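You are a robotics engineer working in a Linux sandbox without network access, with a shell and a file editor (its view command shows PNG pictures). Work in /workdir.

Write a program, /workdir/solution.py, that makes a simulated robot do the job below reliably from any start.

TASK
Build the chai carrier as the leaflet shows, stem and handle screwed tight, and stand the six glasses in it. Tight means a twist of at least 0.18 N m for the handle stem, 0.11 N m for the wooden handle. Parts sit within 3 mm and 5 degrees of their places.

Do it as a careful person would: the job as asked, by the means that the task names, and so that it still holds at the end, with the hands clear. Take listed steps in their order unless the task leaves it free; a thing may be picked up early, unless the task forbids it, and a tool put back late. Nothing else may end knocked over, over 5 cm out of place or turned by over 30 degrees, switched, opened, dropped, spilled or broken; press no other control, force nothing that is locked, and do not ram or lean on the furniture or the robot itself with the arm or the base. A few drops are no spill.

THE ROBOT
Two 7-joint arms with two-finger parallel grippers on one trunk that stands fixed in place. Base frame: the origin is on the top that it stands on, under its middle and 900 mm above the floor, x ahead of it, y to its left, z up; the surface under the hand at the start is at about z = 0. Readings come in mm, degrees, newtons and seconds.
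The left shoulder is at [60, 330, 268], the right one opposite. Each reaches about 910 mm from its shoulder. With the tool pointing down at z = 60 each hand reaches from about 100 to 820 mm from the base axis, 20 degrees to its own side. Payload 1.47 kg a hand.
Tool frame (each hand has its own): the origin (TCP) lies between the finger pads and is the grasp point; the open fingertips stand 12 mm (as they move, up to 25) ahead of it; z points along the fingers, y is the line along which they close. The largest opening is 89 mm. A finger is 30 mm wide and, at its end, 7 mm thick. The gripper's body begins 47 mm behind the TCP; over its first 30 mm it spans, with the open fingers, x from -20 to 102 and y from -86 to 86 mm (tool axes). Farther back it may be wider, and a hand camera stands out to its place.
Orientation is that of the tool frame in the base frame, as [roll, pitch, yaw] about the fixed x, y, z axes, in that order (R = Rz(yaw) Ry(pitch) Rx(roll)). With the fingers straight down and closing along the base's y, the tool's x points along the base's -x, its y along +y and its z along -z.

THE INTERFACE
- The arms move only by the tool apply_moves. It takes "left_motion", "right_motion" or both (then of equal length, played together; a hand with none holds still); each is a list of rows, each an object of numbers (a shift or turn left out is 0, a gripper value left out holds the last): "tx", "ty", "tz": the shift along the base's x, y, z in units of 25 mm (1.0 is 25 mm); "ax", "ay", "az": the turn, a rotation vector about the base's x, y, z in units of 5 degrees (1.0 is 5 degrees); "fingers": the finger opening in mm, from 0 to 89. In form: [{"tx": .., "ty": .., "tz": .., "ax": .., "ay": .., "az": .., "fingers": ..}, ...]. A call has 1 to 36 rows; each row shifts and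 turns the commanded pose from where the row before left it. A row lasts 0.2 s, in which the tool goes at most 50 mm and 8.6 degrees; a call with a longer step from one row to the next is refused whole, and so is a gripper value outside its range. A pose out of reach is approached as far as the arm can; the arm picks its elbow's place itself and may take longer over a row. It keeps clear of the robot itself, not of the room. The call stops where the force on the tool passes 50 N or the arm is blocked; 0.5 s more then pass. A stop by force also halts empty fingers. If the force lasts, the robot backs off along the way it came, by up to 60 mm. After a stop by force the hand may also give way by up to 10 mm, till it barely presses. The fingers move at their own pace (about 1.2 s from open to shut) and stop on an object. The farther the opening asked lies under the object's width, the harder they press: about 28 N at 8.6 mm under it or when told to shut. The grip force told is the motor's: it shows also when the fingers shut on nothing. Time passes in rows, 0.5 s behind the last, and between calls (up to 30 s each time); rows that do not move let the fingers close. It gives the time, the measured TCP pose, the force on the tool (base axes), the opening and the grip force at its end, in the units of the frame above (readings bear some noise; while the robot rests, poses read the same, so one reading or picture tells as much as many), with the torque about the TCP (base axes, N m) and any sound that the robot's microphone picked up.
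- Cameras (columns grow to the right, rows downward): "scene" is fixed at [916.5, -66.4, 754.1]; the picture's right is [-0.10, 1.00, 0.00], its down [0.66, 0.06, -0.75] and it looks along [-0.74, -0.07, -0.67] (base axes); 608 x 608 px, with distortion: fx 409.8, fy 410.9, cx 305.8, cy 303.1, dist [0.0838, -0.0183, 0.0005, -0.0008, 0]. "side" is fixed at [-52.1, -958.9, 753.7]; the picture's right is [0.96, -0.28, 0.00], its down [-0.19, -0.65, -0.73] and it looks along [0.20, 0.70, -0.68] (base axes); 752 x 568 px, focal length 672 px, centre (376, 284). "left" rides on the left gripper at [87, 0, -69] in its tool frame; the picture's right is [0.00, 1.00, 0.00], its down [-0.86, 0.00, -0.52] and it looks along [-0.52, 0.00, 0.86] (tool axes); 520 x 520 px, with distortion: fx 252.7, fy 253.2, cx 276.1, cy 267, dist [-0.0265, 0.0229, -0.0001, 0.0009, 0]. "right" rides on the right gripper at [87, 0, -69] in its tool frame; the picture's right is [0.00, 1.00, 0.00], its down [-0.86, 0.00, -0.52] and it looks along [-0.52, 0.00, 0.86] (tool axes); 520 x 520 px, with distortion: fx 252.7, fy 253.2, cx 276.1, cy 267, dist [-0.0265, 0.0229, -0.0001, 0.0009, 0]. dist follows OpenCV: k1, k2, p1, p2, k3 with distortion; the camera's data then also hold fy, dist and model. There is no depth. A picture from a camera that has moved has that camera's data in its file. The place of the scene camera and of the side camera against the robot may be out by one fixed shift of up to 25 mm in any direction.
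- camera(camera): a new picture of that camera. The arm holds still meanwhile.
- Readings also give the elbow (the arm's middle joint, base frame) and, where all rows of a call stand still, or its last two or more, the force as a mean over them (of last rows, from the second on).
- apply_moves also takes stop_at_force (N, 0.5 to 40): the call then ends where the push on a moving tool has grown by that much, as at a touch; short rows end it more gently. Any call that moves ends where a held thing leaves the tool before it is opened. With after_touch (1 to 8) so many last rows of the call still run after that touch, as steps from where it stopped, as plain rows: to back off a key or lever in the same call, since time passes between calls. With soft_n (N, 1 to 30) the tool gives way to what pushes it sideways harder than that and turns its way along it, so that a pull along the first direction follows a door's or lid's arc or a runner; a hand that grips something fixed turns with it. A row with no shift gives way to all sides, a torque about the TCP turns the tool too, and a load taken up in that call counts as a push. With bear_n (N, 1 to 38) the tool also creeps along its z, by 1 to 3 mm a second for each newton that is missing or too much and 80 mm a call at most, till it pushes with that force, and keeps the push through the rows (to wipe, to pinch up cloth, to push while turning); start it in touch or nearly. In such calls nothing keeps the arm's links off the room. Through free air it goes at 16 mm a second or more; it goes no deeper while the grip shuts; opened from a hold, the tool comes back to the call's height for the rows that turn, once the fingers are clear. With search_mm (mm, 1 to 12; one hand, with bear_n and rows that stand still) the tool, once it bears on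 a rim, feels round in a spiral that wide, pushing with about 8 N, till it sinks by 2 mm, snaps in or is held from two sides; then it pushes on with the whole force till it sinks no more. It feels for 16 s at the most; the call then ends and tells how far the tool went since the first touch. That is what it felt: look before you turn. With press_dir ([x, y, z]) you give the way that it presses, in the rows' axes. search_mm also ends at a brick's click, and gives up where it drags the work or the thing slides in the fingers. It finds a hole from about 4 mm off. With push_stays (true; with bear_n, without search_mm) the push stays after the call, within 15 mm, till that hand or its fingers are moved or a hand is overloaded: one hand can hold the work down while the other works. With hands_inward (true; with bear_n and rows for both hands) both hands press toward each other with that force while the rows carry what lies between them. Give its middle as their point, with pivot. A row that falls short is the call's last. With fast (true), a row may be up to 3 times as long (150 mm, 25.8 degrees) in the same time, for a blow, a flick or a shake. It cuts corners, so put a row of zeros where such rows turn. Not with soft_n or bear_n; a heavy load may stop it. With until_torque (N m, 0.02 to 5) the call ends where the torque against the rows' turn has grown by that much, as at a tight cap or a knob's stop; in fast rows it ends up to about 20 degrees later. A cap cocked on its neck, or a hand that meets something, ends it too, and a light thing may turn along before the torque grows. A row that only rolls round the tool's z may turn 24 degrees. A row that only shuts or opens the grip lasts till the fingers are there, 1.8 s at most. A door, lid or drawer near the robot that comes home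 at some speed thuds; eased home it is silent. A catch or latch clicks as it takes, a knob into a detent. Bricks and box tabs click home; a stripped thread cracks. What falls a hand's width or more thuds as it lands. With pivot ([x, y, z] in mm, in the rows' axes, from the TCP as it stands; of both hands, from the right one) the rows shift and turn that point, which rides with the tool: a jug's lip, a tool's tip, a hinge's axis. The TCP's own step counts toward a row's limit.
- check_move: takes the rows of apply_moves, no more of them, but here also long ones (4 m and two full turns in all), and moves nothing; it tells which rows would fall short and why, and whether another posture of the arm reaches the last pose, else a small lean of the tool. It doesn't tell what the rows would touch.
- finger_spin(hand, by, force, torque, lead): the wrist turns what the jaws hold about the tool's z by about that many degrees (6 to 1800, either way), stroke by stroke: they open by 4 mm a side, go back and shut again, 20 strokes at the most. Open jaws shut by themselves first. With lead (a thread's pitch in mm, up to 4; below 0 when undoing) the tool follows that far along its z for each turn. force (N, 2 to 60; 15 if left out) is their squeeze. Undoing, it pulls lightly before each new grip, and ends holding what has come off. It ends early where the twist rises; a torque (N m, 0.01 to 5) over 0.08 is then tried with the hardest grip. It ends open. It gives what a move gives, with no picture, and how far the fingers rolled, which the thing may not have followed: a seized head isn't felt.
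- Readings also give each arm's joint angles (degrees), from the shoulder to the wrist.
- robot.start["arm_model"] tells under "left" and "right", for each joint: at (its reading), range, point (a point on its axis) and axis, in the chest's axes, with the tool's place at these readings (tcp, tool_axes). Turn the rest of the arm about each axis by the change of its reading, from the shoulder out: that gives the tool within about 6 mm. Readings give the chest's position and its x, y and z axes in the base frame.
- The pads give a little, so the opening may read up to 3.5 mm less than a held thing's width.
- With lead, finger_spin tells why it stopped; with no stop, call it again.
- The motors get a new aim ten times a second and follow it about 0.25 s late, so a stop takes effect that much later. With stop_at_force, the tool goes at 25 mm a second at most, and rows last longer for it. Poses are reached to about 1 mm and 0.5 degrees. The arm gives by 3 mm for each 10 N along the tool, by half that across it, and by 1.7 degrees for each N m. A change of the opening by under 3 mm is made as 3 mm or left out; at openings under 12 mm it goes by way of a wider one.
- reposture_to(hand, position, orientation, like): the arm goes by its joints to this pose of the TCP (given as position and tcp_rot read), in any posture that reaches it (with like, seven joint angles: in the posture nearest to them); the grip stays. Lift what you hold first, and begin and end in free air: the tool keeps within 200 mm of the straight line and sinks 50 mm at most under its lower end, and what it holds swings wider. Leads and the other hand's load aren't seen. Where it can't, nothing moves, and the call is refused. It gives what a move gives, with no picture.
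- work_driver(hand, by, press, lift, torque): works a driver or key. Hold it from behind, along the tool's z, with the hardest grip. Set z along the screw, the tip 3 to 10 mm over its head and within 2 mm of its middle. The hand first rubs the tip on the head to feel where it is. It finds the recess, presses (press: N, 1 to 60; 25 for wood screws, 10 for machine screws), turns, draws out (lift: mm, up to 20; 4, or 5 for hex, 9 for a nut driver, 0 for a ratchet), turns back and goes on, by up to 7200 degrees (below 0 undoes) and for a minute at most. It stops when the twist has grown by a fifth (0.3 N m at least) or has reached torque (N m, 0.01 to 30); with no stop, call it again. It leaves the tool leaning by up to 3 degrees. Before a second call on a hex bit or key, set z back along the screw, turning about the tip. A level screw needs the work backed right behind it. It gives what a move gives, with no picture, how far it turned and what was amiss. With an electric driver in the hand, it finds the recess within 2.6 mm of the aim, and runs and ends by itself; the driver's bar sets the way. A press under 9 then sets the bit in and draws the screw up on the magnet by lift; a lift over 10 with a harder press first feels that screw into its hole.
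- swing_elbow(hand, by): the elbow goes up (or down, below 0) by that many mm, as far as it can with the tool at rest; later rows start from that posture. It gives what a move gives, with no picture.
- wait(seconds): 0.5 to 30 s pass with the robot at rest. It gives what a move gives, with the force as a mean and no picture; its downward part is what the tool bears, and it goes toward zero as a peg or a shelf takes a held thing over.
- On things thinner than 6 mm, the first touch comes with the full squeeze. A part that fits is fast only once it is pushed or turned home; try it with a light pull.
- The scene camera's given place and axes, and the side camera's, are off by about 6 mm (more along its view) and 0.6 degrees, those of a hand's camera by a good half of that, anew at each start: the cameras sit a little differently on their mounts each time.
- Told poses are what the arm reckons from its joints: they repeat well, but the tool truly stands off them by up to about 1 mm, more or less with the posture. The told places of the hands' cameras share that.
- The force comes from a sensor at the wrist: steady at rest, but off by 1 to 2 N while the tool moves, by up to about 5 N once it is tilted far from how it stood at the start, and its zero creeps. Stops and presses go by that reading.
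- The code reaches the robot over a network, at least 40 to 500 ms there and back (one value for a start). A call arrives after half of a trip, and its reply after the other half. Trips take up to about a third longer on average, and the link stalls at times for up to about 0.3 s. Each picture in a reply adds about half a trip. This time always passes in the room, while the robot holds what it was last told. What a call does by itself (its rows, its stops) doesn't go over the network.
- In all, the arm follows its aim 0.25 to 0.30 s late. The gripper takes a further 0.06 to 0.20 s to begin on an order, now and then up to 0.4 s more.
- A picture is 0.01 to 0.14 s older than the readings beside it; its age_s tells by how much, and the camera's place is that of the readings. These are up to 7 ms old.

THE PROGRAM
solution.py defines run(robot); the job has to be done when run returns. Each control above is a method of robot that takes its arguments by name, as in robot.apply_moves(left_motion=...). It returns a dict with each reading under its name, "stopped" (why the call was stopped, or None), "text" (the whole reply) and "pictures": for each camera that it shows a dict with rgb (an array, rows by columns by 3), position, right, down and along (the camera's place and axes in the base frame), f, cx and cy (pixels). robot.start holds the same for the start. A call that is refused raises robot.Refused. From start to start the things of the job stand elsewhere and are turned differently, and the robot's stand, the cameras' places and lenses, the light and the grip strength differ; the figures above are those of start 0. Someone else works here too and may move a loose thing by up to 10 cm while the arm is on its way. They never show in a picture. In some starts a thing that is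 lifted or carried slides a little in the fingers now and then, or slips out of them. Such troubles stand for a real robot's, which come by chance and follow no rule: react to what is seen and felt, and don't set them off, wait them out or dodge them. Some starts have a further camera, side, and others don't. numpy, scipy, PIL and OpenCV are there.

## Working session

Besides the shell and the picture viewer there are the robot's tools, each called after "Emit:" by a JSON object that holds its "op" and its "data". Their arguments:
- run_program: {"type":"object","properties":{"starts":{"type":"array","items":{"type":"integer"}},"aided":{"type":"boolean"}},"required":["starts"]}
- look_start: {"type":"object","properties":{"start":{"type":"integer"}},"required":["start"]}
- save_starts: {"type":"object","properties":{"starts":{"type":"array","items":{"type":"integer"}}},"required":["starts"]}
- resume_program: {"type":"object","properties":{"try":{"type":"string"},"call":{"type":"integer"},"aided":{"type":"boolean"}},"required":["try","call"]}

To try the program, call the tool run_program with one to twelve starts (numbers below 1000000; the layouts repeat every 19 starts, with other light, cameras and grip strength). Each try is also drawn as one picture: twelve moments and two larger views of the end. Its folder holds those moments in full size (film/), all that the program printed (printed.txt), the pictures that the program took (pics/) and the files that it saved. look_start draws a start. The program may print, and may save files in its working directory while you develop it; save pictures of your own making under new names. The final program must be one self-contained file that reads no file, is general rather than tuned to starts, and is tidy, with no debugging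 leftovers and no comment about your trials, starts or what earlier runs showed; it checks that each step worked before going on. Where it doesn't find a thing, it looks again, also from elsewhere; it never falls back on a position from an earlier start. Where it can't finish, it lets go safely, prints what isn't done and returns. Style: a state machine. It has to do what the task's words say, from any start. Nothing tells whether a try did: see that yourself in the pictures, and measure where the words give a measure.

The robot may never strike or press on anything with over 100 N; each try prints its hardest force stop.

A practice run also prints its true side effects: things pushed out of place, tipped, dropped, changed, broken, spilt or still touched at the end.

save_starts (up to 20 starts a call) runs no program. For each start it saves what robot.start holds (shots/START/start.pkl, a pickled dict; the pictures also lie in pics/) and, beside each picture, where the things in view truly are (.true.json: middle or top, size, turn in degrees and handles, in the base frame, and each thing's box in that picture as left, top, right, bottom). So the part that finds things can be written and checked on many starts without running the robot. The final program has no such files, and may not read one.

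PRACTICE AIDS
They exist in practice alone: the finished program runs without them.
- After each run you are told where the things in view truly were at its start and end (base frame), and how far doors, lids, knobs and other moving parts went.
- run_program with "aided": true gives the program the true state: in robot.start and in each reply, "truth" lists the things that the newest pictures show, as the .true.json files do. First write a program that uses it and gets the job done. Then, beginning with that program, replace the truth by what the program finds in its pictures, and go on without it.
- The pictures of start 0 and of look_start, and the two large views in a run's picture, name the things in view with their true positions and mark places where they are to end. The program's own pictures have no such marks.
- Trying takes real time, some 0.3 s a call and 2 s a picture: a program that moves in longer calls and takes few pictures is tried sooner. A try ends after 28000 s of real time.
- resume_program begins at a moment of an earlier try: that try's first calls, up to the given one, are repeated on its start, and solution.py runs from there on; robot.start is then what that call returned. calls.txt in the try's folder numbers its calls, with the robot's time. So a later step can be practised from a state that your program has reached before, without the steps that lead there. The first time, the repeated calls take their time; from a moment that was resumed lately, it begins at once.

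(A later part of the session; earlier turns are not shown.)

```bash
cd /workdir && sed -n 1461,1815p solution.py
```

```text
    def meet_thread(self, arm, pose):
        """Lets the load down its stud to where the thread begins, with a wiggle in case it catches on the way."""
        for _ in range(2):
            arm.glide(pose @ inverse(arm.hold), pace=1, stop_at_force=4)
            pressed = shift(z=-1.5) @ arm.aim
            arm.move(pressed, pressed @ turn(z=4), pressed)

    def put_back(self, arm):
        """Puts the load down where it came from or, if that has failed, on a free spot."""
        thing = arm.load
        arm.rise(HANDLING[thing.kind].hover, pace=10)
        spots = [] if thing.kind in PLATES else self.planner.standing_spots(thing)
        if spots and not thing.upright:
            spots += [(cost + 50, like) for cost, pose in self.planner.lying_spots(thing)
                      for like in thing.likenesses(pose)]
        targets = [(cost + 200, pose) for cost, pose in spots]
        if not (targets and thing.taken_back):
            targets += [(0, pose) for pose in thing.likenesses(arm.berth(thing) @ thing.pose)]
        thing.taken_back = True
        pose = self.carry(arm, targets)
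        if thing.kind == 'pillar' and thing.upright and 3 < pose[2, 3] < 9:  # its foot was in a hole
            self.push_home(arm, self.insert(arm, pose))
        else:
            self.set_down(arm, pose)

    def roll_out(self, thing):
        """Rolls or drags a toppled thing a little way into the open, under the closed fingertips."""
        arm, stations, way = self.planner.roll(thing)
        arm.move(0)
        pose = self.approach(arm, thing, stations, short=12)
        lead = (apply(pose, fingertip(0) * UP[None])[0] - thing.middle) @ way
        stroke, share = (48, 1) if thing.kind == 'handle' else (20 - 2 * lead, .5)
        arm.glide(shift(z=-8) @ pose, pace=3, stop_at_force=3)
        arm.move(shift(z=-1) @ arm.aim)
        arm.glide(shift(*stroke * way) @ arm.aim, pace=4, stop_at_force=12)
        arm.rise(180, pace=15)
        thing.pose = shift(*share * stroke * way) @ thing.pose

    def set_aside(self, thing, avoid=()):
        """Moves a thing to a handier spot, or else what is in the way of that."""
        for _ in range(3):
            plan = thing.kind not in ('base', 'rack') and self.planner.relay(thing, avoid)
            if plan:
                self.pick(thing, plan)
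                self.set_down(plan.arm, self.carry(plan.arm, plan.targets))
                return
            hindrance = thing.kind not in ('base', 'rack') and self.planner.hindrance(thing, self.planner.relay, avoid)
            if not hindrance:
                break
            thing, avoid = hindrance[0], [*avoid, *hindrance[1]]
        if thing.upright:
            raise Trouble(f'no grip moves the {thing.kind}')
        self.roll_out(thing)

    def make_room(self, thing, targets, leans):
        """Helps a thing that can't be taken to its targets; a toppled one and what hinders it are moved by turns."""
        planner, thing.helped = self.planner, thing.helped + 1
        hindrance = (thing.upright or thing.helped % 2) and planner.hindrance(thing, planner.plan, targets, leans)
        self.set_aside(*hindrance or [thing])

    def slide(self, plate, plan, pose):
        """Moves the base or the rack to a pose nearby, just above what it stands on."""
        arm, move = plan.arm, pose @ inverse(plate.pose)
        self.grasp(plate, plan)
        try:
            arm.move(shift(z=6) @ arm.aim, pace=3)
            arm.move(move @ arm.aim, pace=10)
            arm.glide(shift(z=-9) @ arm.aim, pace=2, stop_at_force=5)
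        finally:
            self.release(arm, pose)

    def slide_base(self, pose):
        base = self.world.one('base')
        targets = [(0, pose) for pose in base.likenesses(pose)]
        plan = self.planner.plan(base, targets)
        if plan:
            self.slide(base, plan, pose)
        else:
            self.make_room(base, targets, LEANS)

    def screw(self, arm):
        """Turns the part in the fingers down its thread, stroke by stroke, till the twist says that it is tight."""
        part, base = arm.load, self.world.one('base')
        bar, wanted = part.kind == 'handle', 1.4 * TWISTS[part.kind]
        axis, free, resumed = arm.aim[:2, 3], arm.torque[2], part.turned != 0

        def centred():
            return shift(*axis, arm.aim[2, 3]) @ tool(heading(-arm.aim[:, 0]))

        def roll(angle, twist, **options):
            before = arm.pose
            stopped = arm.glide(*rolled(arm.aim, angle, PITCH), twist=twist, **options)
            angle = (heading(before[:, 0]) - heading(arm.pose[:, 0]) + 30) % 360 - 30
            part.turned += angle
            part.seat = part.seat @ turn(z=-angle)
            part.pose = base.pose @ part.seat
            return stopped

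        for _ in range(24):
            stroke = min(arm.roll_room(1) - 30, 180 if bar else 270)
            brisk = part.turned + stroke < 3 * 360 and not resumed
            if stroke > 0 and roll(stroke, 20 if brisk else 8, until_torque=.52 * wanted + .02 * bar):
                for _ in range(10):
                    roll(3, 1)
                    if arm.torque[2] - free > wanted:
                        if part.turned < 2.5 * 360:
                            raise Trouble(f'the {part.kind} jams before it is down')
                        part.tight = True
                        return
            top = shift(z=32 * bar) @ centred()
            back = rolled(top, -180 if bar else -min(arm.roll_room(-1), 285))
            arm.move(arm.grip.opening, centred(), top, *back, shift(z=-32 * bar) @ back[-1], twist=23)
            free = arm.torque[2]
            arm.move(arm.grip.width - 10)
            if not arm.holds():
                raise Trouble(f'the fingers have lost the {part.kind}')
        raise Trouble(f'the {part.kind} does not get tight')


# ---------------------------------------------------------------- the job

class Job:
    """The state machine. Each state does one piece of work and names the next state."""

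    MOST_TROUBLES = 14
    MOST_STEPS = 90

    def __init__(self, robot):
        self.world, readings = World(), dict(robot.start)
        self.arms = right, left = [Arm(robot, name, readings, self.world) for name in ('right', 'left')]
        right.other, left.other = left, right
        self.eyes = Eyes(robot, self.world, self.arms)
        self.planner = Planner(self.world, self.arms)
        self.hands = Hands(self.world, self.eyes, self.planner)
        self.troubles = []

    def run(self):
        state = self.survey
        for _ in range(self.MOST_STEPS):
            try:
                state = state()
            except (Trouble, np.linalg.LinAlgError) as trouble:
                self.troubles.append(str(trouble))
                state = self.recover
            if state is None:
                return
            if len(self.troubles) > self.MOST_TROUBLES:
                break
        self.give_up()

    # Helpers

    def next_step(self):
        kind = self.world.due()
        if kind in TWISTS and self.world.built(kind):
            return self.screw_tight
        return {'pillar': self.fit_part, 'rack': self.fit_part, 'stem': self.start_thread, 'glass': self.stand_glass,
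                'handle': self.start_thread, None: self.verify}[kind]

    def view_from(self, arm, choices):
        """A view from the cheapest of the (cost, pose) choices that the arm reaches, as a list of one or none."""
        costs, poses = zip(*choices)
        stations = arm.stations(poses, np.array(costs), arm.bulk(89), [], 0)
        return [self.eyes.look(arm)] if stations and self.hands.hover(arm, stations) else []

    def sweep(self, arm, x):
        """Views of the arm's side of the table from high up."""
        return [view for y in ((380, 170, -40) if arm.shoulder[1] > 0 else (-540, -330, -110))
                for view in self.view_from(arm, [(cost, shift(x, y, 380) @ tool(yaw, lean)) for cost, yaw, lean in
                                                 ((0, 0, 15), (5, 20, 15), (5, -20, 15), (10, 180, 22))])]

    def circle_base(self, arm):
        """Three views of the base with the hand turned all round."""
        x, y, _ = self.world.one('base').place
        over = shift(np.clip(x, 250, 330), np.clip(y, arm.shoulder[1] - 510, arm.shoulder[1] + 510), 240)
        stations = arm.stations([over @ tool(yaw) for yaw in range(0, 360, 15)], 0, arm.bulk(89), [], 0)
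        wound = 120 * np.sign(arm.shoulder[1])
        self.hands.hover(arm, sorted(stations, key=lambda station: station.cost + .3 * abs(station.posture[6] - wound)))
        views, step = [self.eyes.look(arm)], min(arm.roll_room(1) / 2, 120)
        for _ in range(2):
            arm.move(*rolled(arm.aim, step), twist=23)
            views.append(self.eyes.look(arm))
        return views

    def fetch(self, kind, seats, leans=LEANS):
        """Brings a loose part over one of the seats: the arm and that seat, or None if it had to make room first."""
        base = self.world.one('base')
        # The nearest part first, but those that lie flat on the table last.
        parts = sorted(self.world.loose(kind), key=lambda part: (part.middle[2] < BOARD, norm(part.place - base.place)))
        if not parts:
            raise Trouble(f'no loose {kind} was found')
        seats = [(0, pose) for seat in seats for pose in parts[0].likenesses(seat)]
        targets = [(0, base.pose @ seat) for _, seat in seats]
        ready = [part for part in parts if part.upright or kind == 'pillar']
        for part in ready:
            plan = self.planner.plan(part, targets, leans)
            if plan:
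                if kind == 'rack':
                    self.hands.hover(plan.arm, plan.places)
                    self.confirm([self.eyes.look(plan.arm)])
                self.hands.pick(part, plan)
                return plan.arm, self.hands.carry(plan.arm, seats, base)
        if ready:
            self.hands.make_room(ready[0], targets, leans)
        else:
            self.hands.set_aside(parts[0])
        return None

    def confirm(self, views, *parts):
        """Checks that the carrier is in its place and the parts in their seats; returns how far off each one is."""
        self.eyes.check_carrier(views)
        offsets = [self.eyes.offset(views, part) for part in parts]
        for part, offset in zip(parts, offsets):
            if offset is None:
                part.seat = None
                raise Trouble(f'the {part.kind} does not show in its seat')
        return offsets

    # States

    def survey(self):
        """Looks the table over with both hands, again from elsewhere if something is missing or a trouble recurs."""
        views, recurs = [], any(trouble in self.troubles[:-1] for trouble in self.troubles[-1:])
        for x in 330, 230:
            for arm in self.arms[::-1]:
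                views += self.sweep(arm, x)
                self.eyes.find_carrier(views)
                if arm not in self.eyes.calibrated and self.world.all('base'):
                    views += self.circle_base(arm)
                    self.eyes.calibrate(arm, views)
            if len(self.eyes.calibrated) == 2 and self.eyes.find_parts(views) and not recurs:
                break
        return self.shift_rack if recurs else self.clear_site

    def shift_rack(self):
        """Moves the rack a little if it may be in the way of a pillar, and then looks again."""
        plan = self.planner.uncover()
        if not plan:
            return self.clear_site
        self.hands.slide(self.world.one('rack'), plan, plan.places[0].pose @ inverse(plan.grip.pose))
        return self.survey

    def clear_site(self):
        """Sees to it that all seats on the base are in reach, and stands the stem up while there is room for that."""
        if self.world.built('pillar'):
            return self.next_step()
        pose, in_way = self.planner.site()
        lying_stems = [stem for stem in self.world.loose('stem') if not stem.upright]
        if in_way:
            self.hands.set_aside(in_way[0], [Thing('base', pose)])
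        elif not np.allclose(pose, self.world.one('base').pose, atol=.01):
            self.hands.slide_base(pose)
        elif lying_stems:
            self.hands.set_aside(lying_stems[0])
        else:
            return self.next_step()
        return self.clear_site

    def fit_part(self):
        """Sets a pillar in its hole, or the rack on the pillars once they show upright from all round."""
        kind = self.world.due()
        if kind == 'rack':
            self.confirm(self.circle_base(self.arms[0]), *self.world.built('pillar'))
        brought = self.fetch(kind, self.world.open_seats(kind))
        if brought:
            arm, seat = brought
            part = arm.load
            self.hands.push_home(arm, self.hands.insert(arm, self.world.one('base').pose @ seat), seat)
            self.confirm([self.eyes.look(arm)], part)
        return self.next_step()

    def start_thread(self):
        """Sets the stem or the handle on its stud, so that the handle will end along the carrier."""
        kind = self.world.due()
        brought = self.fetch(kind, [seat @ turn(z=81) for seat in self.world.open_seats(kind)], leans=(0,))
        if brought:
            arm, seat = brought
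            pose = self.hands.insert(arm, self.world.one('base').pose @ seat)
            self.hands.meet_thread(arm, pose)
            arm.load.seat = seat
            self.world.move(arm.load, pose)
            if norm((arm.hold @ arm.grip.pose)[:3, 3]) > 4:
                self.hands.release(arm, shift(z=5) @ pose, seat)
        return self.next_step()

    def screw_tight(self):
        part = self.world.one(self.world.due())
        arm = next((arm for arm in self.arms if arm.load is part), None)
        if arm is None:
            plan = self.planner.plan(part, [(0, pose) for pose in part.likenesses(part.pose)], leans=(0,))
            if not plan:
                raise Trouble(f'no grip turns the {part.kind}')
            self.hands.grasp(part, plan)
            arm = plan.arm
        try:
            self.hands.screw(arm)
        finally:
            self.hands.release(arm, part.pose, part.seat)
        return self.next_step()

    def stand_glass(self):
        """Stands a glass in the rack, and sets it down anew while it shows off the middle of its hole."""
        seats = self.world.open_seats('glass')
        middle = [seat for seat in seats if seat[0, 3] == 0]
        brought = self.fetch('glass', middle or seats)
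        if brought:
            arm, seat = brought
            glass, pose = arm.load, self.world.one('base').pose @ seat
            for last in False, False, True:
                self.hands.set_down(arm, pose, seat)
                offset, = self.confirm([self.eyes.look(arm)], glass)
                if last or norm(offset) < 1.5:
                    break
                self.hands.retake(arm, glass, pose)
                pose = shift(*-offset) @ pose
        return self.next_step()

    def verify(self):
        """Looks the finished carrier over and takes the hands away."""
        self.confirm([view for arm in self.arms for view in self.sweep(arm, 330)], *self.world.built('glass'))
        for arm in self.arms:
            arm.park()
        print('The chai carrier is built and the six glasses stand in it.')

    def recover(self):
        """Frees and raises the hands after a trouble."""
        for arm in self.arms:
            if arm.load and arm.holds() and arm.load.seat is None:
                self.hands.put_back(arm)
            arm.load = None
            if arm.aim[2, 3] < 200:
                arm.glide(min(arm.opening + 10, 89), shift(z=24) @ arm.aim, pace=8)
            with suppress(Trouble):
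                arm.rise(240)
        return self.survey

    def give_up(self):
        """Lets go of what the hands hold, on whatever is below, and tells what is left."""
        for arm in self.arms:
            try:
                if arm.load:
                    arm.glide(shift(z=10 - arm.aim[2, 3]) @ arm.aim, pace=5, stop_at_force=4)
                    arm.glide(arm.grip.opening)
                    arm.load = None
                arm.rise(250, pace=15)
            except Trouble as trouble:
                self.troubles.append(str(trouble))
        left = [f'{kind} ({len(self.world.open_seats(kind))})' for kind in SEATS if self.world.open_seats(kind)]
        left += [f'tightening the {kind}' for kind in TWISTS if not any(part.tight for part in self.world.built(kind))]
        print('Not done:', ', '.join(left) or 'parking the arms')
        print('Last troubles:', '; '.join(self.troubles[-3:]))


def run(robot):
    Job(robot).run()
```

```bash
cd /workdir && cp solution.py dev/final_058.py && md5sum solution.py
```

```text
f3704de0cc13f2d945a18fef63613df7  solution.py
```

Emit:
{"op": "run_program", "data": {"starts": [424,425,426,427,428,429,430,431,432,433,434,435], "aided": false}}

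```text
start 424: the program ran to its end; ended at 847 s after 497 calls; force stops 0; side effects: none; picture: runs/058_start424/film.png
truly, at the start (base frame, mm): carrier base middle [264.0, -110.0, 39.0], turned -92.0 degrees; glass rack middle [239.0, -436.0, 23.0], turned -107.0 degrees; brass pillar middle [427.0, -281.0, 36.0], turned 89.0 degrees; brass pillar middle [426.0, -321.0, 36.0], turned 89.0 degrees; brass pillar middle [426.0, -361.0, 36.0], turned 89.0 degrees; brass pillar middle [425.0, -401.0, 36.0], turned 89.0 degrees; chai glass middle [131.0, 163.0, 43.0], turned -2.0 degrees; chai glass middle [308.0, 261.0, 43.0], turned 82.0 degrees; chai glass middle [416.0, 57.0, 43.0], turned -105.0 degrees; chai glass middle [334.0, 124.0, 43.0], turned 3.0 degrees; chai glass middle [121.0, 59.0, 43.0], turned -168.0 degrees; chai glass middle [416.0, 244.0, 43.0], turned 175.0 degrees; handle stem middle [423.0, 322.0, 13.0], turned 24.0 degrees; wooden handle middle [424.0, -453.0, 32.0], turned -1.0 degrees; leaflet middle [607.0, 44.0, 133.0], turned -89.0 degrees; watering can middle [650.0, -320.0, 105.0], turned 160.0 degrees
truly, at the end (base frame, mm): carrier base middle [263.0, -109.0, 39.0], turned -92.0 degrees; glass rack middle [263.0, -109.0, 59.0], turned 88.0 degrees; brass pillar middle [330.0, -230.0, 36.0], turned 111.0 degrees; brass pillar middle [339.0, 6.0, 36.0], turned -135.0 degrees; brass pillar middle [196.0, 12.0, 36.0], turned 174.0 degrees; brass pillar middle [186.0, -224.0, 36.0], turned -127.0 degrees; chai glass middle [304.0, -189.0, 59.0], turned 8.0 degrees; chai glass middle [221.0, -29.0, 59.0], turned 177.0 degrees; chai glass middle [219.0, -108.0, 59.0], turned -91.0 degrees; chai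 glass middle [311.0, -32.0, 59.0], turned -25.0 degrees; chai glass middle [307.0, -110.0, 59.0], turned 136.0 degrees; chai glass middle [216.0, -183.0, 59.0], turned 141.0 degrees; handle stem middle [263.0, -109.0, 107.0], turned 151.0 degrees; wooden handle middle [263.0, -109.0, 156.0], turned 89.0 degrees; plate rest middle [239.0, -435.0, 10.0], turned -107.0 degrees
truly, parts that move: spray bottle trigger turns from 0 (shut) to 20 (open) degrees: -0 at the start, -0 to -0 on the way, -0 at the end
The chai carrier is built and the six glasses stand in it.

start 425: the program ran to its end; ended at 858 s after 467 calls; force stops 0; side effects: none; picture: runs/058_start425/film.png
truly, at the start (base frame, mm): carrier base middle [304.0, -204.0, 39.0], turned -90.0 degrees; glass rack middle [253.0, -496.0, 23.0], turned -89.0 degrees; brass pillar middle [429.0, -380.0, 36.0], turned 90.0 degrees; brass pillar middle [429.0, -420.0, 36.0], turned 90.0 degrees; brass pillar middle [429.0, -460.0, 36.0], turned 90.0 degrees; brass pillar middle [429.0, -500.0, 36.0], turned 90.0 degrees; chai glass middle [376.0, 26.0, 43.0], turned 98.0 degrees; chai glass middle [116.0, -120.0, 43.0], turned -78.0 degrees; chai glass middle [126.0, -10.0, 43.0], turned 55.0 degrees; chai glass middle [249.0, 268.0, 43.0], turned 177.0 degrees; chai glass middle [332.0, 161.0, 43.0], turned -165.0 degrees; chai glass middle [257.0, 49.0, 43.0], turned 62.0 degrees; handle stem middle [21.0, -158.0, 13.0], turned 122.0 degrees; wooden handle middle [429.0, -552.0, 32.0], turned 0.0 degrees; leaflet middle [579.0, -73.0, 133.0], turned -82.0 degrees; parts board middle [429.0, -470.0, 12.0], turned -90.0 degrees
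truly, at the end (base frame, mm): carrier base middle [303.0, -202.0, 39.0], turned -90.0 degrees; glass rack middle [303.0, -201.0, 59.0], turned 90.0 degrees; brass pillar middle [374.0, -320.0, 36.0], turned 21.0 degrees; brass pillar middle [375.0, -84.0, 36.0], turned -142.0 degrees; brass pillar middle [232.0, -83.0, 36.0], turned -151.0 degrees; brass pillar middle [231.0, -319.0, 36.0], turned -138.0 degrees; chai glass middle [259.0, -201.0, 59.0], turned 130.0 degrees; chai glass middle [348.0, -201.0, 59.0], turned -131.0 degrees; chai glass middle [348.0, -281.0, 59.0], turned 32.0 degrees; chai glass middle [259.0, -278.0, 59.0], turned 172.0 degrees; chai glass middle [260.0, -122.0, 59.0], turned -131.0 degrees; chai glass middle [348.0, -124.0, 59.0], turned -12.0 degrees; handle stem middle [303.0, -202.0, 107.0], turned -81.0 degrees; wooden handle middle [303.0, -202.0, 156.0], turned 89.0 degrees; plate rest middle [253.0, -495.0, 10.0], turned -89.0 degrees
truly, parts that move: spray bottle trigger turns from 0 (shut) to 20 (open) degrees: -0 at the start, -0 to -0 on the way, -0 at the end
The chai carrier is built and the six glasses stand in it.

start 426: the program ran to its end; ended at 948 s after 549 calls; force stops 0; side effects: none; picture: runs/058_start426/film.png
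truly, at the start (base frame, mm): carrier base middle [262.0, -197.0, 39.0], turned -91.0 degrees; glass rack middle [225.0, -536.0, 23.0], turned -110.0 degrees; brass pillar middle [429.0, -380.0, 36.0], turned 90.0 degrees; brass pillar middle [429.0, -420.0, 36.0], turned 90.0 degrees; brass pillar middle [429.0, -460.0, 36.0], turned 90.0 degrees; brass pillar middle [429.0, -500.0, 36.0], turned 90.0 degrees; chai glass middle [175.0, 13.0, 43.0], turned -138.0 degrees; chai glass middle [304.0, 78.0, 43.0], turned -4.0 degrees; chai glass middle [422.0, -223.0, 43.0], turned -162.0 degrees; chai glass middle [349.0, -11.0, 43.0], turned 175.0 degrees; chai glass middle [414.0, 116.0, 43.0], turned 106.0 degrees; chai glass middle [366.0, 257.0, 43.0], turned 54.0 degrees; handle stem middle [206.0, 193.0, 13.0], turned -179.0 degrees; wooden handle middle [429.0, -552.0, 32.0], turned 0.0 degrees; leaflet middle [594.0, -58.0, 133.0], turned -92.0 degrees; parts board middle [429.0, -470.0, 12.0], turned -90.0 degrees
truly, at the end (base frame, mm): carrier base middle [272.0, -187.0, 39.0], turned -91.0 degrees; glass rack middle [272.0, -187.0, 59.0], turned 89.0 degrees; brass pillar middle [341.0, -307.0, 36.0], turned 141.0 degrees; brass pillar middle [346.0, -71.0, 36.0], turned 145.0 degrees; brass pillar middle [202.0, -68.0, 36.0], turned 166.0 degrees; brass pillar middle [197.0, -304.0, 36.0], turned -154.0 degrees; chai glass middle [227.0, -267.0, 59.0], turned 33.0 degrees; chai glass middle [317.0, -108.0, 59.0], turned -164.0 degrees; chai glass middle [315.0, -189.0, 59.0], turned -143.0 degrees; chai glass middle [229.0, -187.0, 59.0], turned 98.0 degrees; chai glass middle [229.0, -108.0, 59.0], turned 84.0 degrees; chai glass middle [315.0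, -266.0, 59.0], turned 2.0 degrees; handle stem middle [272.0, -187.0, 107.0], turned -37.0 degrees; wooden handle middle [272.0, -187.0, 156.0], turned 89.0 degrees; plate rest middle [226.0, -536.0, 10.0], turned -110.0 degrees
The chai carrier is built and the six glasses stand in it.

start 427: the program ran to its end; ended at 1123 s after 513 calls; force stops 0; side effects: none; picture: runs/058_start427/film.png
truly, at the start (base frame, mm): carrier base middle [258.0, -252.0, 39.0], turned 179.0 degrees; glass rack middle [221.0, -543.0, 23.0], turned -100.0 degrees; brass pillar middle [429.0, -380.0, 36.0], turned 90.0 degrees; brass pillar middle [429.0, -420.0, 36.0], turned 90.0 degrees; brass pillar middle [429.0, -460.0, 36.0], turned 90.0 degrees; brass pillar middle [429.0, -500.0, 36.0], turned 90.0 degrees; chai glass middle [132.0, 160.0, 43.0], turned 144.0 degrees; chai glass middle [306.0, -88.0, 43.0], turned -178.0 degrees; chai glass middle [389.0, 22.0, 43.0], turned 69.0 degrees; chai glass middle [254.0, 70.0, 43.0], turned 167.0 degrees; chai glass middle [406.0, 233.0, 43.0], turned 172.0 degrees; chai glass middle [108.0, -1.0, 43.0], turned 133.0 degrees; handle stem middle [213.0, -114.0, 13.0], turned -14.0 degrees; wooden handle middle [429.0, -552.0, 32.0], turned 0.0 degrees; leaflet middle [578.0, -67.0, 133.0], turned -94.0 degrees; spray bottle trigger middle [767.0, -94.0, 225.0], turned to -0.0 degrees (shut 0.0, open 20.0)
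truly, at the end (base frame, mm): carrier base middle [292.0, -251.0, 39.0], turned -161.0 degrees; glass rack middle [292.0, -250.0, 59.0], turned 19.0 degrees; brass pillar middle [380.0, -144.0, 36.0], turned 151.0 degrees; brass pillar middle [426.0, -280.0, 36.0], turned 11.0 degrees; brass pillar middle [203.0, -357.0, 36.0], turned -158.0 degrees; brass pillar middle [157.0, -221.0, 36.0], turned -61.0 degrees; chai glass middle [232.0, -318.0, 59.0], turned -178.0 degrees; chai glass middle [277.0, -209.0, 59.0], turned 148.0 degrees; chai glass middle [306.0, -292.0, 59.0], turned 64.0 degrees; chai glass middle [379.0, -266.0, 59.0], turned 135.0 degrees; chai glass middle [204.0, -234.0, 59.0], turned 67.0 degrees; chai glass middle [351.0, -184.0, 59.0], turned -157.0 degrees; handle stem middle [292.0, -251.0, 107.0], turned 5.0 degrees; wooden handle middle [292.0, -251.0, 156.0], turned -175.0 degrees; plate rest middle [221.0, -543.0, 10.0], turned -100.0 degrees
truly, parts that move: spray bottle trigger turns from 0 (shut) to 20 (open) degrees: -0 at the start, -0 to -0 on the way, -0 at the end
The chai carrier is built and the six glasses stand in it.

start 428: the program ran to its end; ended at 918 s after 500 calls; force stops 0; side effects: none; picture: runs/058_start428/film.png
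truly, at the start (base frame, mm): carrier base middle [245.0, -251.0, 39.0], turned -89.0 degrees; glass rack middle [153.0, -533.0, 23.0], turned -87.0 degrees; brass pillar middle [379.0, -430.0, 36.0], turned 90.0 degrees; brass pillar middle [379.0, -470.0, 36.0], turned 90.0 degrees; brass pillar middle [379.0, -510.0, 36.0], turned 90.0 degrees; brass pillar middle [379.0, -550.0, 36.0], turned 90.0 degrees; chai glass middle [232.0, 11.0, 43.0], turned -42.0 degrees; chai glass middle [317.0, 198.0, 43.0], turned 148.0 degrees; chai glass middle [335.0, -55.0, 43.0], turned 69.0 degrees; chai glass middle [327.0, 75.0, 43.0], turned 12.0 degrees; chai glass middle [16.0, -144.0, 43.0], turned 111.0 degrees; chai glass middle [108.0, 115.0, 43.0], turned -52.0 degrees; handle stem middle [174.0, 214.0, 13.0], turned -34.0 degrees; wooden handle middle [379.0, -602.0, 32.0], turned 0.0 degrees; leaflet middle [544.0, -36.0, 133.0], turned -87.0 degrees; spray bottle trigger middle [717.0, -144.0, 225.0], turned to -0.0 degrees (shut 0.0, open 20.0)
truly, at the end (base frame, mm): carrier base middle [294.0, -215.0, 39.0], turned -99.0 degrees; glass rack middle [294.0, -215.0, 59.0], turned 81.0 degrees; brass pillar middle [346.0, -343.0, 36.0], turned 76.0 degrees; brass pillar middle [241.0, -87.0, 36.0], turned -175.0 degrees; brass pillar middle [383.0, -110.0, 36.0], turned -39.0 degrees; brass pillar middle [204.0, -319.0, 36.0], turned -153.0 degrees; chai glass middle [251.0, -208.0, 59.0], turned 57.0 degrees; chai glass middle [238.0, -285.0, 59.0], turned -43.0 degrees; chai glass middle [337.0, -222.0, 59.0], turned 141.0 degrees; chai glass middle [350.0, -145.0, 59.0], turned 10.0 degrees; chai glass middle [264.0, -130.0, 59.0], turned 19.0 degrees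; chai glass middle [325.0, -301.0, 59.0], turned -31.0 degrees; handle stem middle [294.0, -215.0, 107.0], turned -95.0 degrees; wooden handle middle [294.0, -215.0, 156.0], turned 80.0 degrees; plate rest middle [154.0, -532.0, 10.0], turned -87.0 degrees
truly, parts that move: spray bottle trigger turns from 0 (shut) to 20 (open) degrees: -0 at the start, -0 to -0 on the way, -0 at the end
The chai carrier is built and the six glasses stand in it.

start 429: the program ran to its end; ended at 864 s after 460 calls; force stops 0; side effects: none; picture: runs/058_start429/film.png
truly, at the start (base frame, mm): carrier base middle [262.0, -207.0, 39.0], turned -89.0 degrees; glass rack middle [236.0, -521.0, 23.0], turned -90.0 degrees; brass pillar middle [429.0, -380.0, 36.0], turned 90.0 degrees; brass pillar middle [429.0, -420.0, 36.0], turned 90.0 degrees; brass pillar middle [429.0, -460.0, 36.0], turned 90.0 degrees; brass pillar middle [429.0, -500.0, 36.0], turned 90.0 degrees; chai glass middle [100.0, 39.0, 43.0], turned 76.0 degrees; chai glass middle [404.0, -88.0, 43.0], turned -4.0 degrees; chai glass middle [279.0, 63.0, 43.0], turned 40.0 degrees; chai glass middle [414.0, 196.0, 43.0], turned -113.0 degrees; chai glass middle [381.0, 89.0, 43.0], turned 178.0 degrees; chai glass middle [248.0, 211.0, 43.0], turned 69.0 degrees; handle stem middle [122.0, 129.0, 13.0], turned -174.0 degrees; wooden handle middle [429.0, -552.0, 32.0], turned 0.0 degrees; leaflet middle [602.0, -66.0, 133.0], turned -88.0 degrees; spray bottle trigger middle [767.0, -94.0, 225.0], turned to -0.0 degrees (shut 0.0, open 20.0)
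truly, at the end (base frame, mm): carrier base middle [286.0, -195.0, 39.0], turned -89.0 degrees; glass rack middle [286.0, -195.0, 59.0], turned 91.0 degrees; brass pillar middle [361.0, -311.0, 36.0], turned 140.0 degrees; brass pillar middle [211.0, -79.0, 36.0], turned -142.0 degrees; brass pillar middle [355.0, -76.0, 36.0], turned -167.0 degrees; brass pillar middle [217.0, -315.0, 36.0], turned -157.0 degrees; chai glass middle [334.0, -273.0, 59.0], turned -16.0 degrees; chai glass middle [330.0, -194.0, 59.0], turned -22.0 degrees; chai glass middle [242.0, -196.0, 59.0], turned 20.0 degrees; chai glass middle [245.0, -274.0, 59.0], turned 62.0 degrees; chai glass middle [331.0, -116.0, 59.0], turned 119.0 degrees; chai glass middle [241.0, -118.0, 59.0], turned 168.0 degrees; handle stem middle [286.0, -195.0, 107.0], turned -45.0 degrees; wooden handle middle [286.0, -195.0, 156.0], turned 90.0 degrees; plate rest middle [237.0, -521.0, 10.0], turned -90.0 degrees
truly, parts that move: spray bottle trigger turns from 0 (shut) to 20 (open) degrees: -0 at the start, -0 to -0 on the way, -0 at the end
The chai carrier is built and the six glasses stand in it.

start 430: the program ran to its end; ended at 1004 s after 585 calls; force stops 0; side effects: none; picture: runs/058_start430/film.png
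truly, at the start (base frame, mm): carrier base middle [274.0, -200.0, 39.0], turned -90.0 degrees; glass rack middle [267.0, -524.0, 23.0], turned -79.0 degrees; brass pillar middle [429.0, -380.0, 36.0], turned 90.0 degrees; brass pillar middle [429.0, -420.0, 36.0], turned 90.0 degrees; brass pillar middle [429.0, -460.0, 36.0], turned 90.0 degrees; brass pillar middle [429.0, -500.0, 36.0], turned 90.0 degrees; chai glass middle [313.0, 267.0, 43.0], turned -5.0 degrees; chai glass middle [80.0, -85.0, 43.0], turned -47.0 degrees; chai glass middle [224.0, 102.0, 43.0], turned -76.0 degrees; chai glass middle [422.0, -269.0, 43.0], turned 34.0 degrees; chai glass middle [355.0, 33.0, 43.0], turned -130.0 degrees; chai glass middle [141.0, 61.0, 43.0], turned -80.0 degrees; handle stem middle [148.0, -223.0, 13.0], turned -125.0 degrees; wooden handle middle [429.0, -552.0, 32.0], turned 0.0 degrees; leaflet middle [592.0, -51.0, 133.0], turned -89.0 degrees; parts board middle [429.0, -470.0, 12.0], turned -90.0 degrees
truly, at the end (base frame, mm): carrier base middle [272.0, -204.0, 39.0], turned -91.0 degrees; glass rack middle [272.0, -204.0, 59.0], turned 89.0 degrees; brass pillar middle [342.0, -323.0, 36.0], turned -146.0 degrees; brass pillar middle [346.0, -87.0, 36.0], turned 172.0 degrees; brass pillar middle [202.0, -85.0, 36.0], turned -108.0 degrees; brass pillar middle [199.0, -321.0, 36.0], turned -154.0 degrees; chai glass middle [228.0, -125.0, 59.0], turned 34.0 degrees; chai glass middle [228.0, -205.0, 59.0], turned -128.0 degrees; chai glass middle [226.0, -282.0, 59.0], turned -41.0 degrees; chai glass middle [316.0, -206.0, 59.0], turned 39.0 degrees; chai glass middle [319.0, -127.0, 59.0], turned -121.0 degrees; chai glass middle [316.0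, -285.0, 59.0], turned -149.0 degrees; handle stem middle [272.0, -204.0, 107.0], turned -132.0 degrees; wooden handle middle [272.0, -204.0, 156.0], turned 90.0 degrees; plate rest middle [268.0, -525.0, 10.0], turned -80.0 degrees
truly, parts that move: spray bottle trigger turns from 0 (shut) to 20 (open) degrees: -0 at the start, -0 to -0 on the way, -0 at the end
The chai carrier is built and the six glasses stand in it.

start 431: the program ran to its end; ended at 1189 s after 616 calls; force stops 0; side effects: none; picture: runs/058_start431/film.png
truly, at the start (base frame, mm): carrier base middle [198.0, -91.0, 39.0], turned -65.0 degrees; glass rack middle [263.0, -414.0, 23.0], turned -97.0 degrees; brass pillar middle [429.0, -280.0, 36.0], turned 90.0 degrees; brass pillar middle [429.0, -320.0, 36.0], turned 90.0 degrees; brass pillar middle [429.0, -360.0, 36.0], turned 90.0 degrees; brass pillar middle [429.0, -400.0, 36.0], turned 90.0 degrees; chai glass middle [389.0, -177.0, 43.0], turned 142.0 degrees; chai glass middle [314.0, 132.0, 43.0], turned -155.0 degrees; chai glass middle [411.0, 124.0, 43.0], turned -156.0 degrees; chai glass middle [341.0, 226.0, 43.0], turned -139.0 degrees; chai glass middle [96.0, 208.0, 43.0], turned 163.0 degrees; chai glass middle [195.0, 206.0, 43.0], turned 127.0 degrees; handle stem middle [394.0, -51.0, 13.0], turned 120.0 degrees; wooden handle middle [429.0, -452.0, 32.0], turned 0.0 degrees; leaflet middle [610.0, 55.0, 133.0], turned -91.0 degrees; parts board middle [429.0, -370.0, 12.0], turned -90.0 degrees
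truly, at the end (base frame, mm): carrier base middle [210.0, -93.0, 39.0], turned -75.0 degrees; glass rack middle [210.0, -92.0, 59.0], turned 105.0 degrees; brass pillar middle [309.0, -189.0, 36.0], turned 73.0 degrees; brass pillar middle [250.0, 40.0, 36.0], turned -164.0 degrees; brass pillar middle [111.0, 4.0, 36.0], turned -149.0 degrees; brass pillar middle [170.0, -225.0, 36.0], turned -128.0 degrees; chai glass middle [254.0, -82.0, 59.0], turned 132.0 degrees; chai glass middle [167.0, -104.0, 59.0], turned 30.0 degrees; chai glass middle [234.0, -6.0, 59.0], turned -44.0 degrees; chai glass middle [189.0, -179.0, 59.0], turned 62.0 degrees; chai glass middle [149.0, -28.0, 59.0], turned -60.0 degrees; chai glass middle [272.0, -157.0, 59.0], turned -113.0 degrees; handle stem middle [210.0, -93.0, 107.0], turned 151.0 degrees; wooden handle middle [210.0, -93.0, 156.0], turned 105.0 degrees
truly, parts that move: spray bottle trigger turns from 0 (shut) to 20 (open) degrees: -0 at the start, -0 to -0 on the way, -0 at the end
The chai carrier is built and the six glasses stand in it.

start 432: the program ran to its end; ended at 907 s after 460 calls; force stops 0; side effects: none; picture: runs/058_start432/film.png
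truly, at the start (base frame, mm): carrier base middle [276.0, -99.0, 39.0], turned -92.0 degrees; glass rack middle [262.0, -394.0, 23.0], turned -98.0 degrees; brass pillar middle [429.0, -280.0, 36.0], turned 90.0 degrees; brass pillar middle [429.0, -320.0, 36.0], turned 90.0 degrees; brass pillar middle [429.0, -360.0, 36.0], turned 90.0 degrees; brass pillar middle [429.0, -400.0, 36.0], turned 90.0 degrees; chai glass middle [333.0, 246.0, 43.0], turned 14.0 degrees; chai glass middle [193.0, 105.0, 43.0], turned 94.0 degrees; chai glass middle [406.0, 115.0, 43.0], turned -90.0 degrees; chai glass middle [420.0, -127.0, 43.0], turned 14.0 degrees; chai glass middle [422.0, 255.0, 43.0], turned 99.0 degrees; chai glass middle [109.0, 84.0, 43.0], turned -90.0 degrees; handle stem middle [113.0, -85.0, 13.0], turned -94.0 degrees; wooden handle middle [429.0, -452.0, 32.0], turned 0.0 degrees; leaflet middle [593.0, 65.0, 133.0], turned -87.0 degrees; parts board middle [429.0, -370.0, 12.0], turned -90.0 degrees
truly, at the end (base frame, mm): carrier base middle [273.0, -103.0, 39.0], turned -92.0 degrees; glass rack middle [272.0, -104.0, 59.0], turned 88.0 degrees; brass pillar middle [339.0, -224.0, 36.0], turned 155.0 degrees; brass pillar middle [349.0, 12.0, 36.0], turned 48.0 degrees; brass pillar middle [206.0, 18.0, 36.0], turned 76.0 degrees; brass pillar middle [195.0, -218.0, 36.0], turned -111.0 degrees; chai glass middle [232.0, -23.0, 59.0], turned -103.0 degrees; chai glass middle [228.0, -103.0, 59.0], turned 77.0 degrees; chai glass middle [314.0, -184.0, 59.0], turned -39.0 degrees; chai glass middle [315.0, -106.0, 59.0], turned 17.0 degrees; chai glass middle [225.0, -180.0, 59.0], turned 177.0 degrees; chai glass middle [320.0, -29.0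, 59.0], turned -80.0 degrees; handle stem middle [273.0, -103.0, 107.0], turned -125.0 degrees; wooden handle middle [273.0, -103.0, 156.0], turned 87.0 degrees
truly, parts that move: spray bottle trigger turns from 0 (shut) to 20 (open) degrees: -0 at the start, -0 to -0 on the way, -0 at the end
The chai carrier is built and the six glasses stand in it.

start 433: the program ran to its end; ended at 840 s after 493 calls; force stops 0; side effects: none; picture: runs/058_start433/film.png
truly, at the start (base frame, mm): carrier base middle [255.0, -114.0, 39.0], turned -83.0 degrees; glass rack middle [211.0, -417.0, 23.0], turned -94.0 degrees; brass pillar middle [429.0, -280.0, 36.0], turned 90.0 degrees; brass pillar middle [429.0, -320.0, 36.0], turned 90.0 degrees; brass pillar middle [429.0, -360.0, 36.0], turned 90.0 degrees; brass pillar middle [429.0, -400.0, 36.0], turned 90.0 degrees; chai glass middle [261.0, 97.0, 43.0], turned 105.0 degrees; chai glass middle [314.0, 233.0, 43.0], turned 57.0 degrees; chai glass middle [272.0, 357.0, 43.0], turned 153.0 degrees; chai glass middle [77.0, 141.0, 43.0], turned -77.0 degrees; chai glass middle [417.0, -53.0, 43.0], turned -53.0 degrees; chai glass middle [373.0, 82.0, 43.0], turned 102.0 degrees; handle stem middle [401.0, 313.0, 13.0], turned 80.0 degrees; wooden handle middle [429.0, -452.0, 32.0], turned 0.0 degrees; watering can middle [650.0, -320.0, 105.0], turned 160.0 degrees; leaflet middle [604.0, 36.0, 133.0], turned -94.0 degrees
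truly, at the end (base frame, mm): carrier base middle [253.0, -115.0, 39.0], turned -83.0 degrees; glass rack middle [252.0, -115.0, 59.0], turned 97.0 degrees; brass pillar middle [338.0, -223.0, 36.0], turned 56.0 degrees; brass pillar middle [310.0, 11.0, 36.0], turned 54.0 degrees; brass pillar middle [167.0, -6.0, 36.0], turned 126.0 degrees; brass pillar middle [196.0, -240.0, 36.0], turned -131.0 degrees; chai glass middle [208.0, -120.0, 59.0], turned 139.0 degrees; chai glass middle [199.0, -41.0, 59.0], turned -45.0 degrees; chai glass middle [219.0, -197.0, 59.0], turned -111.0 degrees; chai glass middle [305.0, -187.0, 59.0], turned 89.0 degrees; chai glass middle [296.0, -108.0, 59.0], turned -36.0 degrees; chai glass middle [287.0, -32.0, 59.0], turned -10.0 degrees; handle stem middle [253.0, -115.0, 107.0], turned -133.0 degrees; wooden handle middle [253.0, -115.0, 156.0], turned 97.0 degrees; plate rest middle [210.0, -422.0, 10.0], turned -96.0 degrees
truly, parts that move: spray bottle trigger turns from 0 (shut) to 20 (open) degrees: -0 at the start, -0 to -0 on the way, -0 at the end
The chai carrier is built and the six glasses stand in it.

start 434: the program ran to its end; ended at 1096 s after 506 calls; force stops 0; side effects: none; picture: runs/058_start434/film.png
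truly, at the start (base frame, mm): carrier base middle [274.0, -100.0, 39.0], turned -90.0 degrees; glass rack middle [245.0, -421.0, 23.0], turned -80.0 degrees; brass pillar middle [429.0, -280.0, 36.0], turned 90.0 degrees; brass pillar middle [429.0, -320.0, 36.0], turned 90.0 degrees; brass pillar middle [429.0, -360.0, 36.0], turned 90.0 degrees; brass pillar middle [429.0, -400.0, 36.0], turned 90.0 degrees; chai glass middle [207.0, 93.0, 43.0], turned -107.0 degrees; chai glass middle [98.0, -146.0, 43.0], turned 59.0 degrees; chai glass middle [421.0, -86.0, 43.0], turned 4.0 degrees; chai glass middle [371.0, 301.0, 43.0], turned -25.0 degrees; chai glass middle [358.0, 111.0, 43.0], turned 93.0 degrees; chai glass middle [122.0, 210.0, 43.0], turned -116.0 degrees; handle stem middle [293.0, 173.0, 13.0], turned -98.0 degrees; wooden handle middle [429.0, -452.0, 32.0], turned 0.0 degrees; leaflet middle [590.0, 34.0, 133.0], turned -83.0 degrees; watering can middle [650.0, -320.0, 105.0], turned 160.0 degrees
truly, at the end (base frame, mm): carrier base middle [272.0, -98.0, 39.0], turned -90.0 degrees; glass rack middle [272.0, -98.0, 59.0], turned 90.0 degrees; brass pillar middle [344.0, -216.0, 36.0], turned -153.0 degrees; brass pillar middle [344.0, 20.0, 36.0], turned -101.0 degrees; brass pillar middle [200.0, 20.0, 36.0], turned -143.0 degrees; brass pillar middle [201.0, -216.0, 36.0], turned -144.0 degrees; chai glass middle [316.0, -20.0, 59.0], turned -134.0 degrees; chai glass middle [229.0, -97.0, 59.0], turned 135.0 degrees; chai glass middle [316.0, -97.0, 59.0], turned 20.0 degrees; chai glass middle [228.0, -176.0, 59.0], turned -3.0 degrees; chai glass middle [317.0, -174.0, 59.0], turned 101.0 degrees; chai glass middle [228.0, -20.0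, 59.0], turned -7.0 degrees; handle stem middle [272.0, -98.0, 107.0], turned 62.0 degrees; wooden handle middle [272.0, -98.0, 156.0], turned 90.0 degrees; plate rest middle [245.0, -420.0, 10.0], turned -80.0 degrees
truly, parts that move: spray bottle trigger turns from 0 (shut) to 20 (open) degrees: -0 at the start, -0 to -0 on the way, -0 at the end
The chai carrier is built and the six glasses stand in it.

start 435: the program ran to its end; ended at 1109 s after 644 calls; force stops 0; side effects: none; picture: runs/058_start435/film.png
truly, at the start (base frame, mm): carrier base middle [254.0, -256.0, 39.0], turned -88.0 degrees; glass rack middle [145.0, -587.0, 23.0], turned -60.0 degrees; brass pillar middle [377.0, -436.0, 36.0], turned 89.0 degrees; brass pillar middle [377.0, -476.0, 36.0], turned 89.0 degrees; brass pillar middle [377.0, -516.0, 36.0], turned 89.0 degrees; brass pillar middle [376.0, -556.0, 36.0], turned 89.0 degrees; chai glass middle [92.0, -198.0, 43.0], turned -150.0 degrees; chai glass middle [258.0, -64.0, 43.0], turned 12.0 degrees; chai glass middle [273.0, 43.0, 43.0], turned 103.0 degrees; chai glass middle [354.0, -52.0, 43.0], turned 140.0 degrees; chai glass middle [338.0, 133.0, 43.0], turned 34.0 degrees; chai glass middle [133.0, 27.0, 43.0], turned 140.0 degrees; handle stem middle [125.0, -84.0, 13.0], turned 52.0 degrees; wooden handle middle [376.0, -608.0, 32.0], turned -1.0 degrees; leaflet middle [529.0, -69.0, 133.0], turned -90.0 degrees; spray bottle trigger middle [718.0, -144.0, 225.0], turned to -0.0 degrees (shut 0.0, open 20.0)
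truly, at the end (base frame, mm): carrier base middle [300.0, -231.0, 39.0], turned -98.0 degrees; glass rack middle [299.0, -231.0, 59.0], turned 82.0 degrees; brass pillar middle [355.0, -358.0, 36.0], turned 98.0 degrees; brass pillar middle [387.0, -124.0, 36.0], turned 110.0 degrees; brass pillar middle [245.0, -105.0, 36.0], turned -152.0 degrees; brass pillar middle [212.0, -338.0, 36.0], turned -159.0 degrees; chai glass middle [256.0, -225.0, 59.0], turned -73.0 degrees; chai glass middle [245.0, -303.0, 59.0], turned -65.0 degrees; chai glass middle [266.0, -147.0, 59.0], turned 101.0 degrees; chai glass middle [342.0, -237.0, 59.0], turned -125.0 degrees; chai glass middle [355.0, -159.0, 59.0], turned 16.0 degrees; chai glass middle [332.0, -317.0, 59.0], turned 44.0 degrees; handle stem middle [300.0, -231.0, 107.0], turned 46.0 degrees; wooden handle middle [300.0, -231.0, 156.0], turned 81.0 degrees; plate rest middle [144.0, -588.0, 10.0], turned -60.0 degrees
truly, parts that move: spray bottle trigger turns from 0 (shut) to 20 (open) degrees: -0 at the start, -0 to -0 on the way, -0 at the end
The chai carrier is built and the six glasses stand in it.
```

```bash
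cd /workdir && ls runs/058_start424 && head -c 1500 runs/058_start424/calls.txt && echo && grep -c . runs/058_start424/calls.txt && cat dev/off.py | head -60
```

```text
calls.txt
film
film.png
pics
printed.txt
solution.py
1 2.0 s reposture_to
2 3.8 s reposture_to
3 5.7 s reposture_to
4 9.4 s reposture_to
5 13.1 s reposture_to
6 13.1 s check_move
7 13.2 s camera
8 17.3 s reposture_to
9 21.2 s reposture_to
10 21.3 s check_move
11 21.4 s camera
12 22.9 s reposture_to
13 22.9 s check_move
14 23.0 s camera
15 29.6 s reposture_to
16 29.7 s check_move
17 29.8 s camera
18 31.8 s apply_moves
19 31.9 s camera
20 33.8 s apply_moves
21 33.9 s camera
22 35.6 s reposture_to
23 37.9 s reposture_to
24 40.8 s reposture_to
25 44.5 s reposture_to
26 44.5 s check_move
27 44.6 s camera
28 46.2 s reposture_to
29 46.3 s check_move
30 46.4 s camera
31 53.3 s reposture_to
32 53.4 s check_move
33 53.5 s camera
34 55.7 s reposture_to
35 55.8 s check_move
36 55.8 s camera
37 57.8 s apply_moves
38 57.9 s camera
39 59.9 s apply_moves
40 59.9 s camera
41 75.9 s apply_moves
42 78.4 s reposture_to
43 80.3 s reposture_to
44 82.7 s reposture_to
45 85.2 s reposture_to
46 85.3 s check_move
47 85.3 s camera
48 87.4 s apply_moves
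49 89.8 s apply_moves
50 91.0 s apply_moves
51 92.7 s apply_moves
52 94.5 s apply_moves
53 97.2 s reposture_to
54 99.0 s reposture_to
55 99.0 s check_move
56 99.2 s camera
57 101.9 s apply_moves
58 103.5 s apply_moves
59 107.1 s apply_moves
60 108.9 s apply_moves
61 110.5 s apply_moves
62 114.2 s apply_moves
63 115.9 s reposture_to
64 116.0 s check_move
65 116.1 s camera
66 118.2 s apply_moves
67 120.6 s apply_moves
68 122.1 s apply_moves
69 123.7 s apply_moves
70 125.3 s apply_moves
71 127.9 s reposture_t
497
# offline harness: loads the source parts and makes views from saved pictures
import glob,pickle,time,sys,os
exec(''.join(open(f).read() for f in sorted(glob.glob('/workdir/src/*.py'))))
np.set_printoptions(precision=1,suppress=True,linewidth=190)
KINDS={'carrier base':'base','glass rack':'rack','brass pillar':'pillar','chai glass':'glass','handle stem':'stem','wooden handle':'handle'}
HALF={'base':39,'rack':3,'pillar':30,'glass':42.5,'handle':16,'stem':45}
def true_pose(t):
    k=KINDS[t['name']]; c=np.array(t['centre'],float)
    if t['tilt']>60 and k in('stem','pillar','glass'): return lying(k,c,t['yaw'])
    if k=='handle': return shift(*c)@turn(z=t['yaw']+90)@shift(z=-16)
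    return shift(*c)@turn(z=t['yaw'])@shift(z=-HALF[k])
class FakeArm:
    def __init__(s,n): s.name=n; s.mount=np.eye(4); s.load=None
def mkview(p,arms):
    a=arms[p['arm']]; a.pose=p['tool']; a.opening=p['w']; a.load=p['load'] and Thing(p['load'],np.eye(4)); a.hold=p['hold']
    v=View(p,a); v.p=p; v.truth=[Thing(KINDS[t['name']],true_pose(t)) for t in p['truth'] or [] if t['name'] in KINDS]; return v
def load(d,pat='p*.pkl'):
    out=[]
    for f in sorted(glob.glob(d+'/'+pat)):
        p=pickle.load(open(f,'rb')); p['tag']=os.path.basename(f)[5:-4]; p['file']=f; out.append(p)
    return out
def draw(v,things,img=None,s=2,held=False,col=(255,0,255)):
    im=cv2.resize(v.p['rgb'] if img is None else np.dstack([(img*255).astype(np.uint8)]*3),None,fx=s,fy=s,interpolation=cv2.INTER_CUBIC)
    for t in things:
        for q in v.edges(t,0,held)[1]:
            x,y=np.round((q+.5)*s-.5).astype(int); im[y:y+1+(s>2),x:x+1+(s>2)]=col
    return im
def save(ims,n=3,f='/tmp/m.png'):
    ims=list(ims)
    while len(ims)%n: ims.append(np.zeros_like(ims[0]))
    cv2.imwrite(f,np.vstack([np.hstack(ims[i:i+n]) for i in range(0,len(ims),n)])[:,:,::-1])
class Stub: pass
def rebuild(f,start=None):
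    """World, arms and planner as they were at a logged picture."""
    p=pickle.load(open(glob.glob('/workdir/runs/'+f+'*.pkl')[0],'rb')); w=World()
    for k,pose,seat in p['world']:
        t=Thing(k,pose); t.seat=seat; t.tight=True; w.things.append(t)
    w.edge=max(t.place[0] for t in w.all('board'))+25
    return (w,)+stubs(w)+(p,)
def stubs(w,s=0):
    r=Stub(); r.start=pickle.load(open(f'/workdir/shots/{s}/start.pkl','rb')); rd=dict(r.start)
    arms=[Arm(r,n,rd,w) for n in('right','left')]; arms[0].other,arms[1].other=arms[1],arms[0]
    for a in arms: rd[a.name+'_joint angles']=a.PARK
    return arms,Planner(w,arms)
def survey(run,last,count=6):
    """The world and the views of a logged survey that ends with this picture."""
    ps=[pickle.load(open(glob.glob('/workdir/runs/%s/p%03d_*'%(run,k))[0],'rb')) for k in range(last-count+1,last+1)]
    arms={n:FakeArm(n) for n in('right','left')}; arms['right'].trunk=[Thing('mast',shift())]+[Thing('column',shift(60,s*330)) for s in(-1,1)]
    for p in ps: arms[p['arm']].mount=p['mount']
    w=World()
    for k,pose,seat in ps[-1]['world']:
        t=Thing(k,pose); t.seat=seat; t.tight=True; w.things.append(t)
    w.edge=max(t.place[0] for t in w.all('board'))+25
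    vs=[mkview(p,arms) for p in ps]; return w,Eyes(None,w,list(arms.values())),vs
def crops(vs,things,c,r=40,s=5):
    ims=[]
    for v in vs:
        x,y=v.project(np.array([c],float))[0].astype(int)
        if 0<x<520 and 0<y<440: im=draw(v,things,s=s); x,y=np.clip((x,y),r,520-r); ims.append(im[s*(y-r):s*(y+r),s*(x-r):s*(x+r)])
    return ims
```

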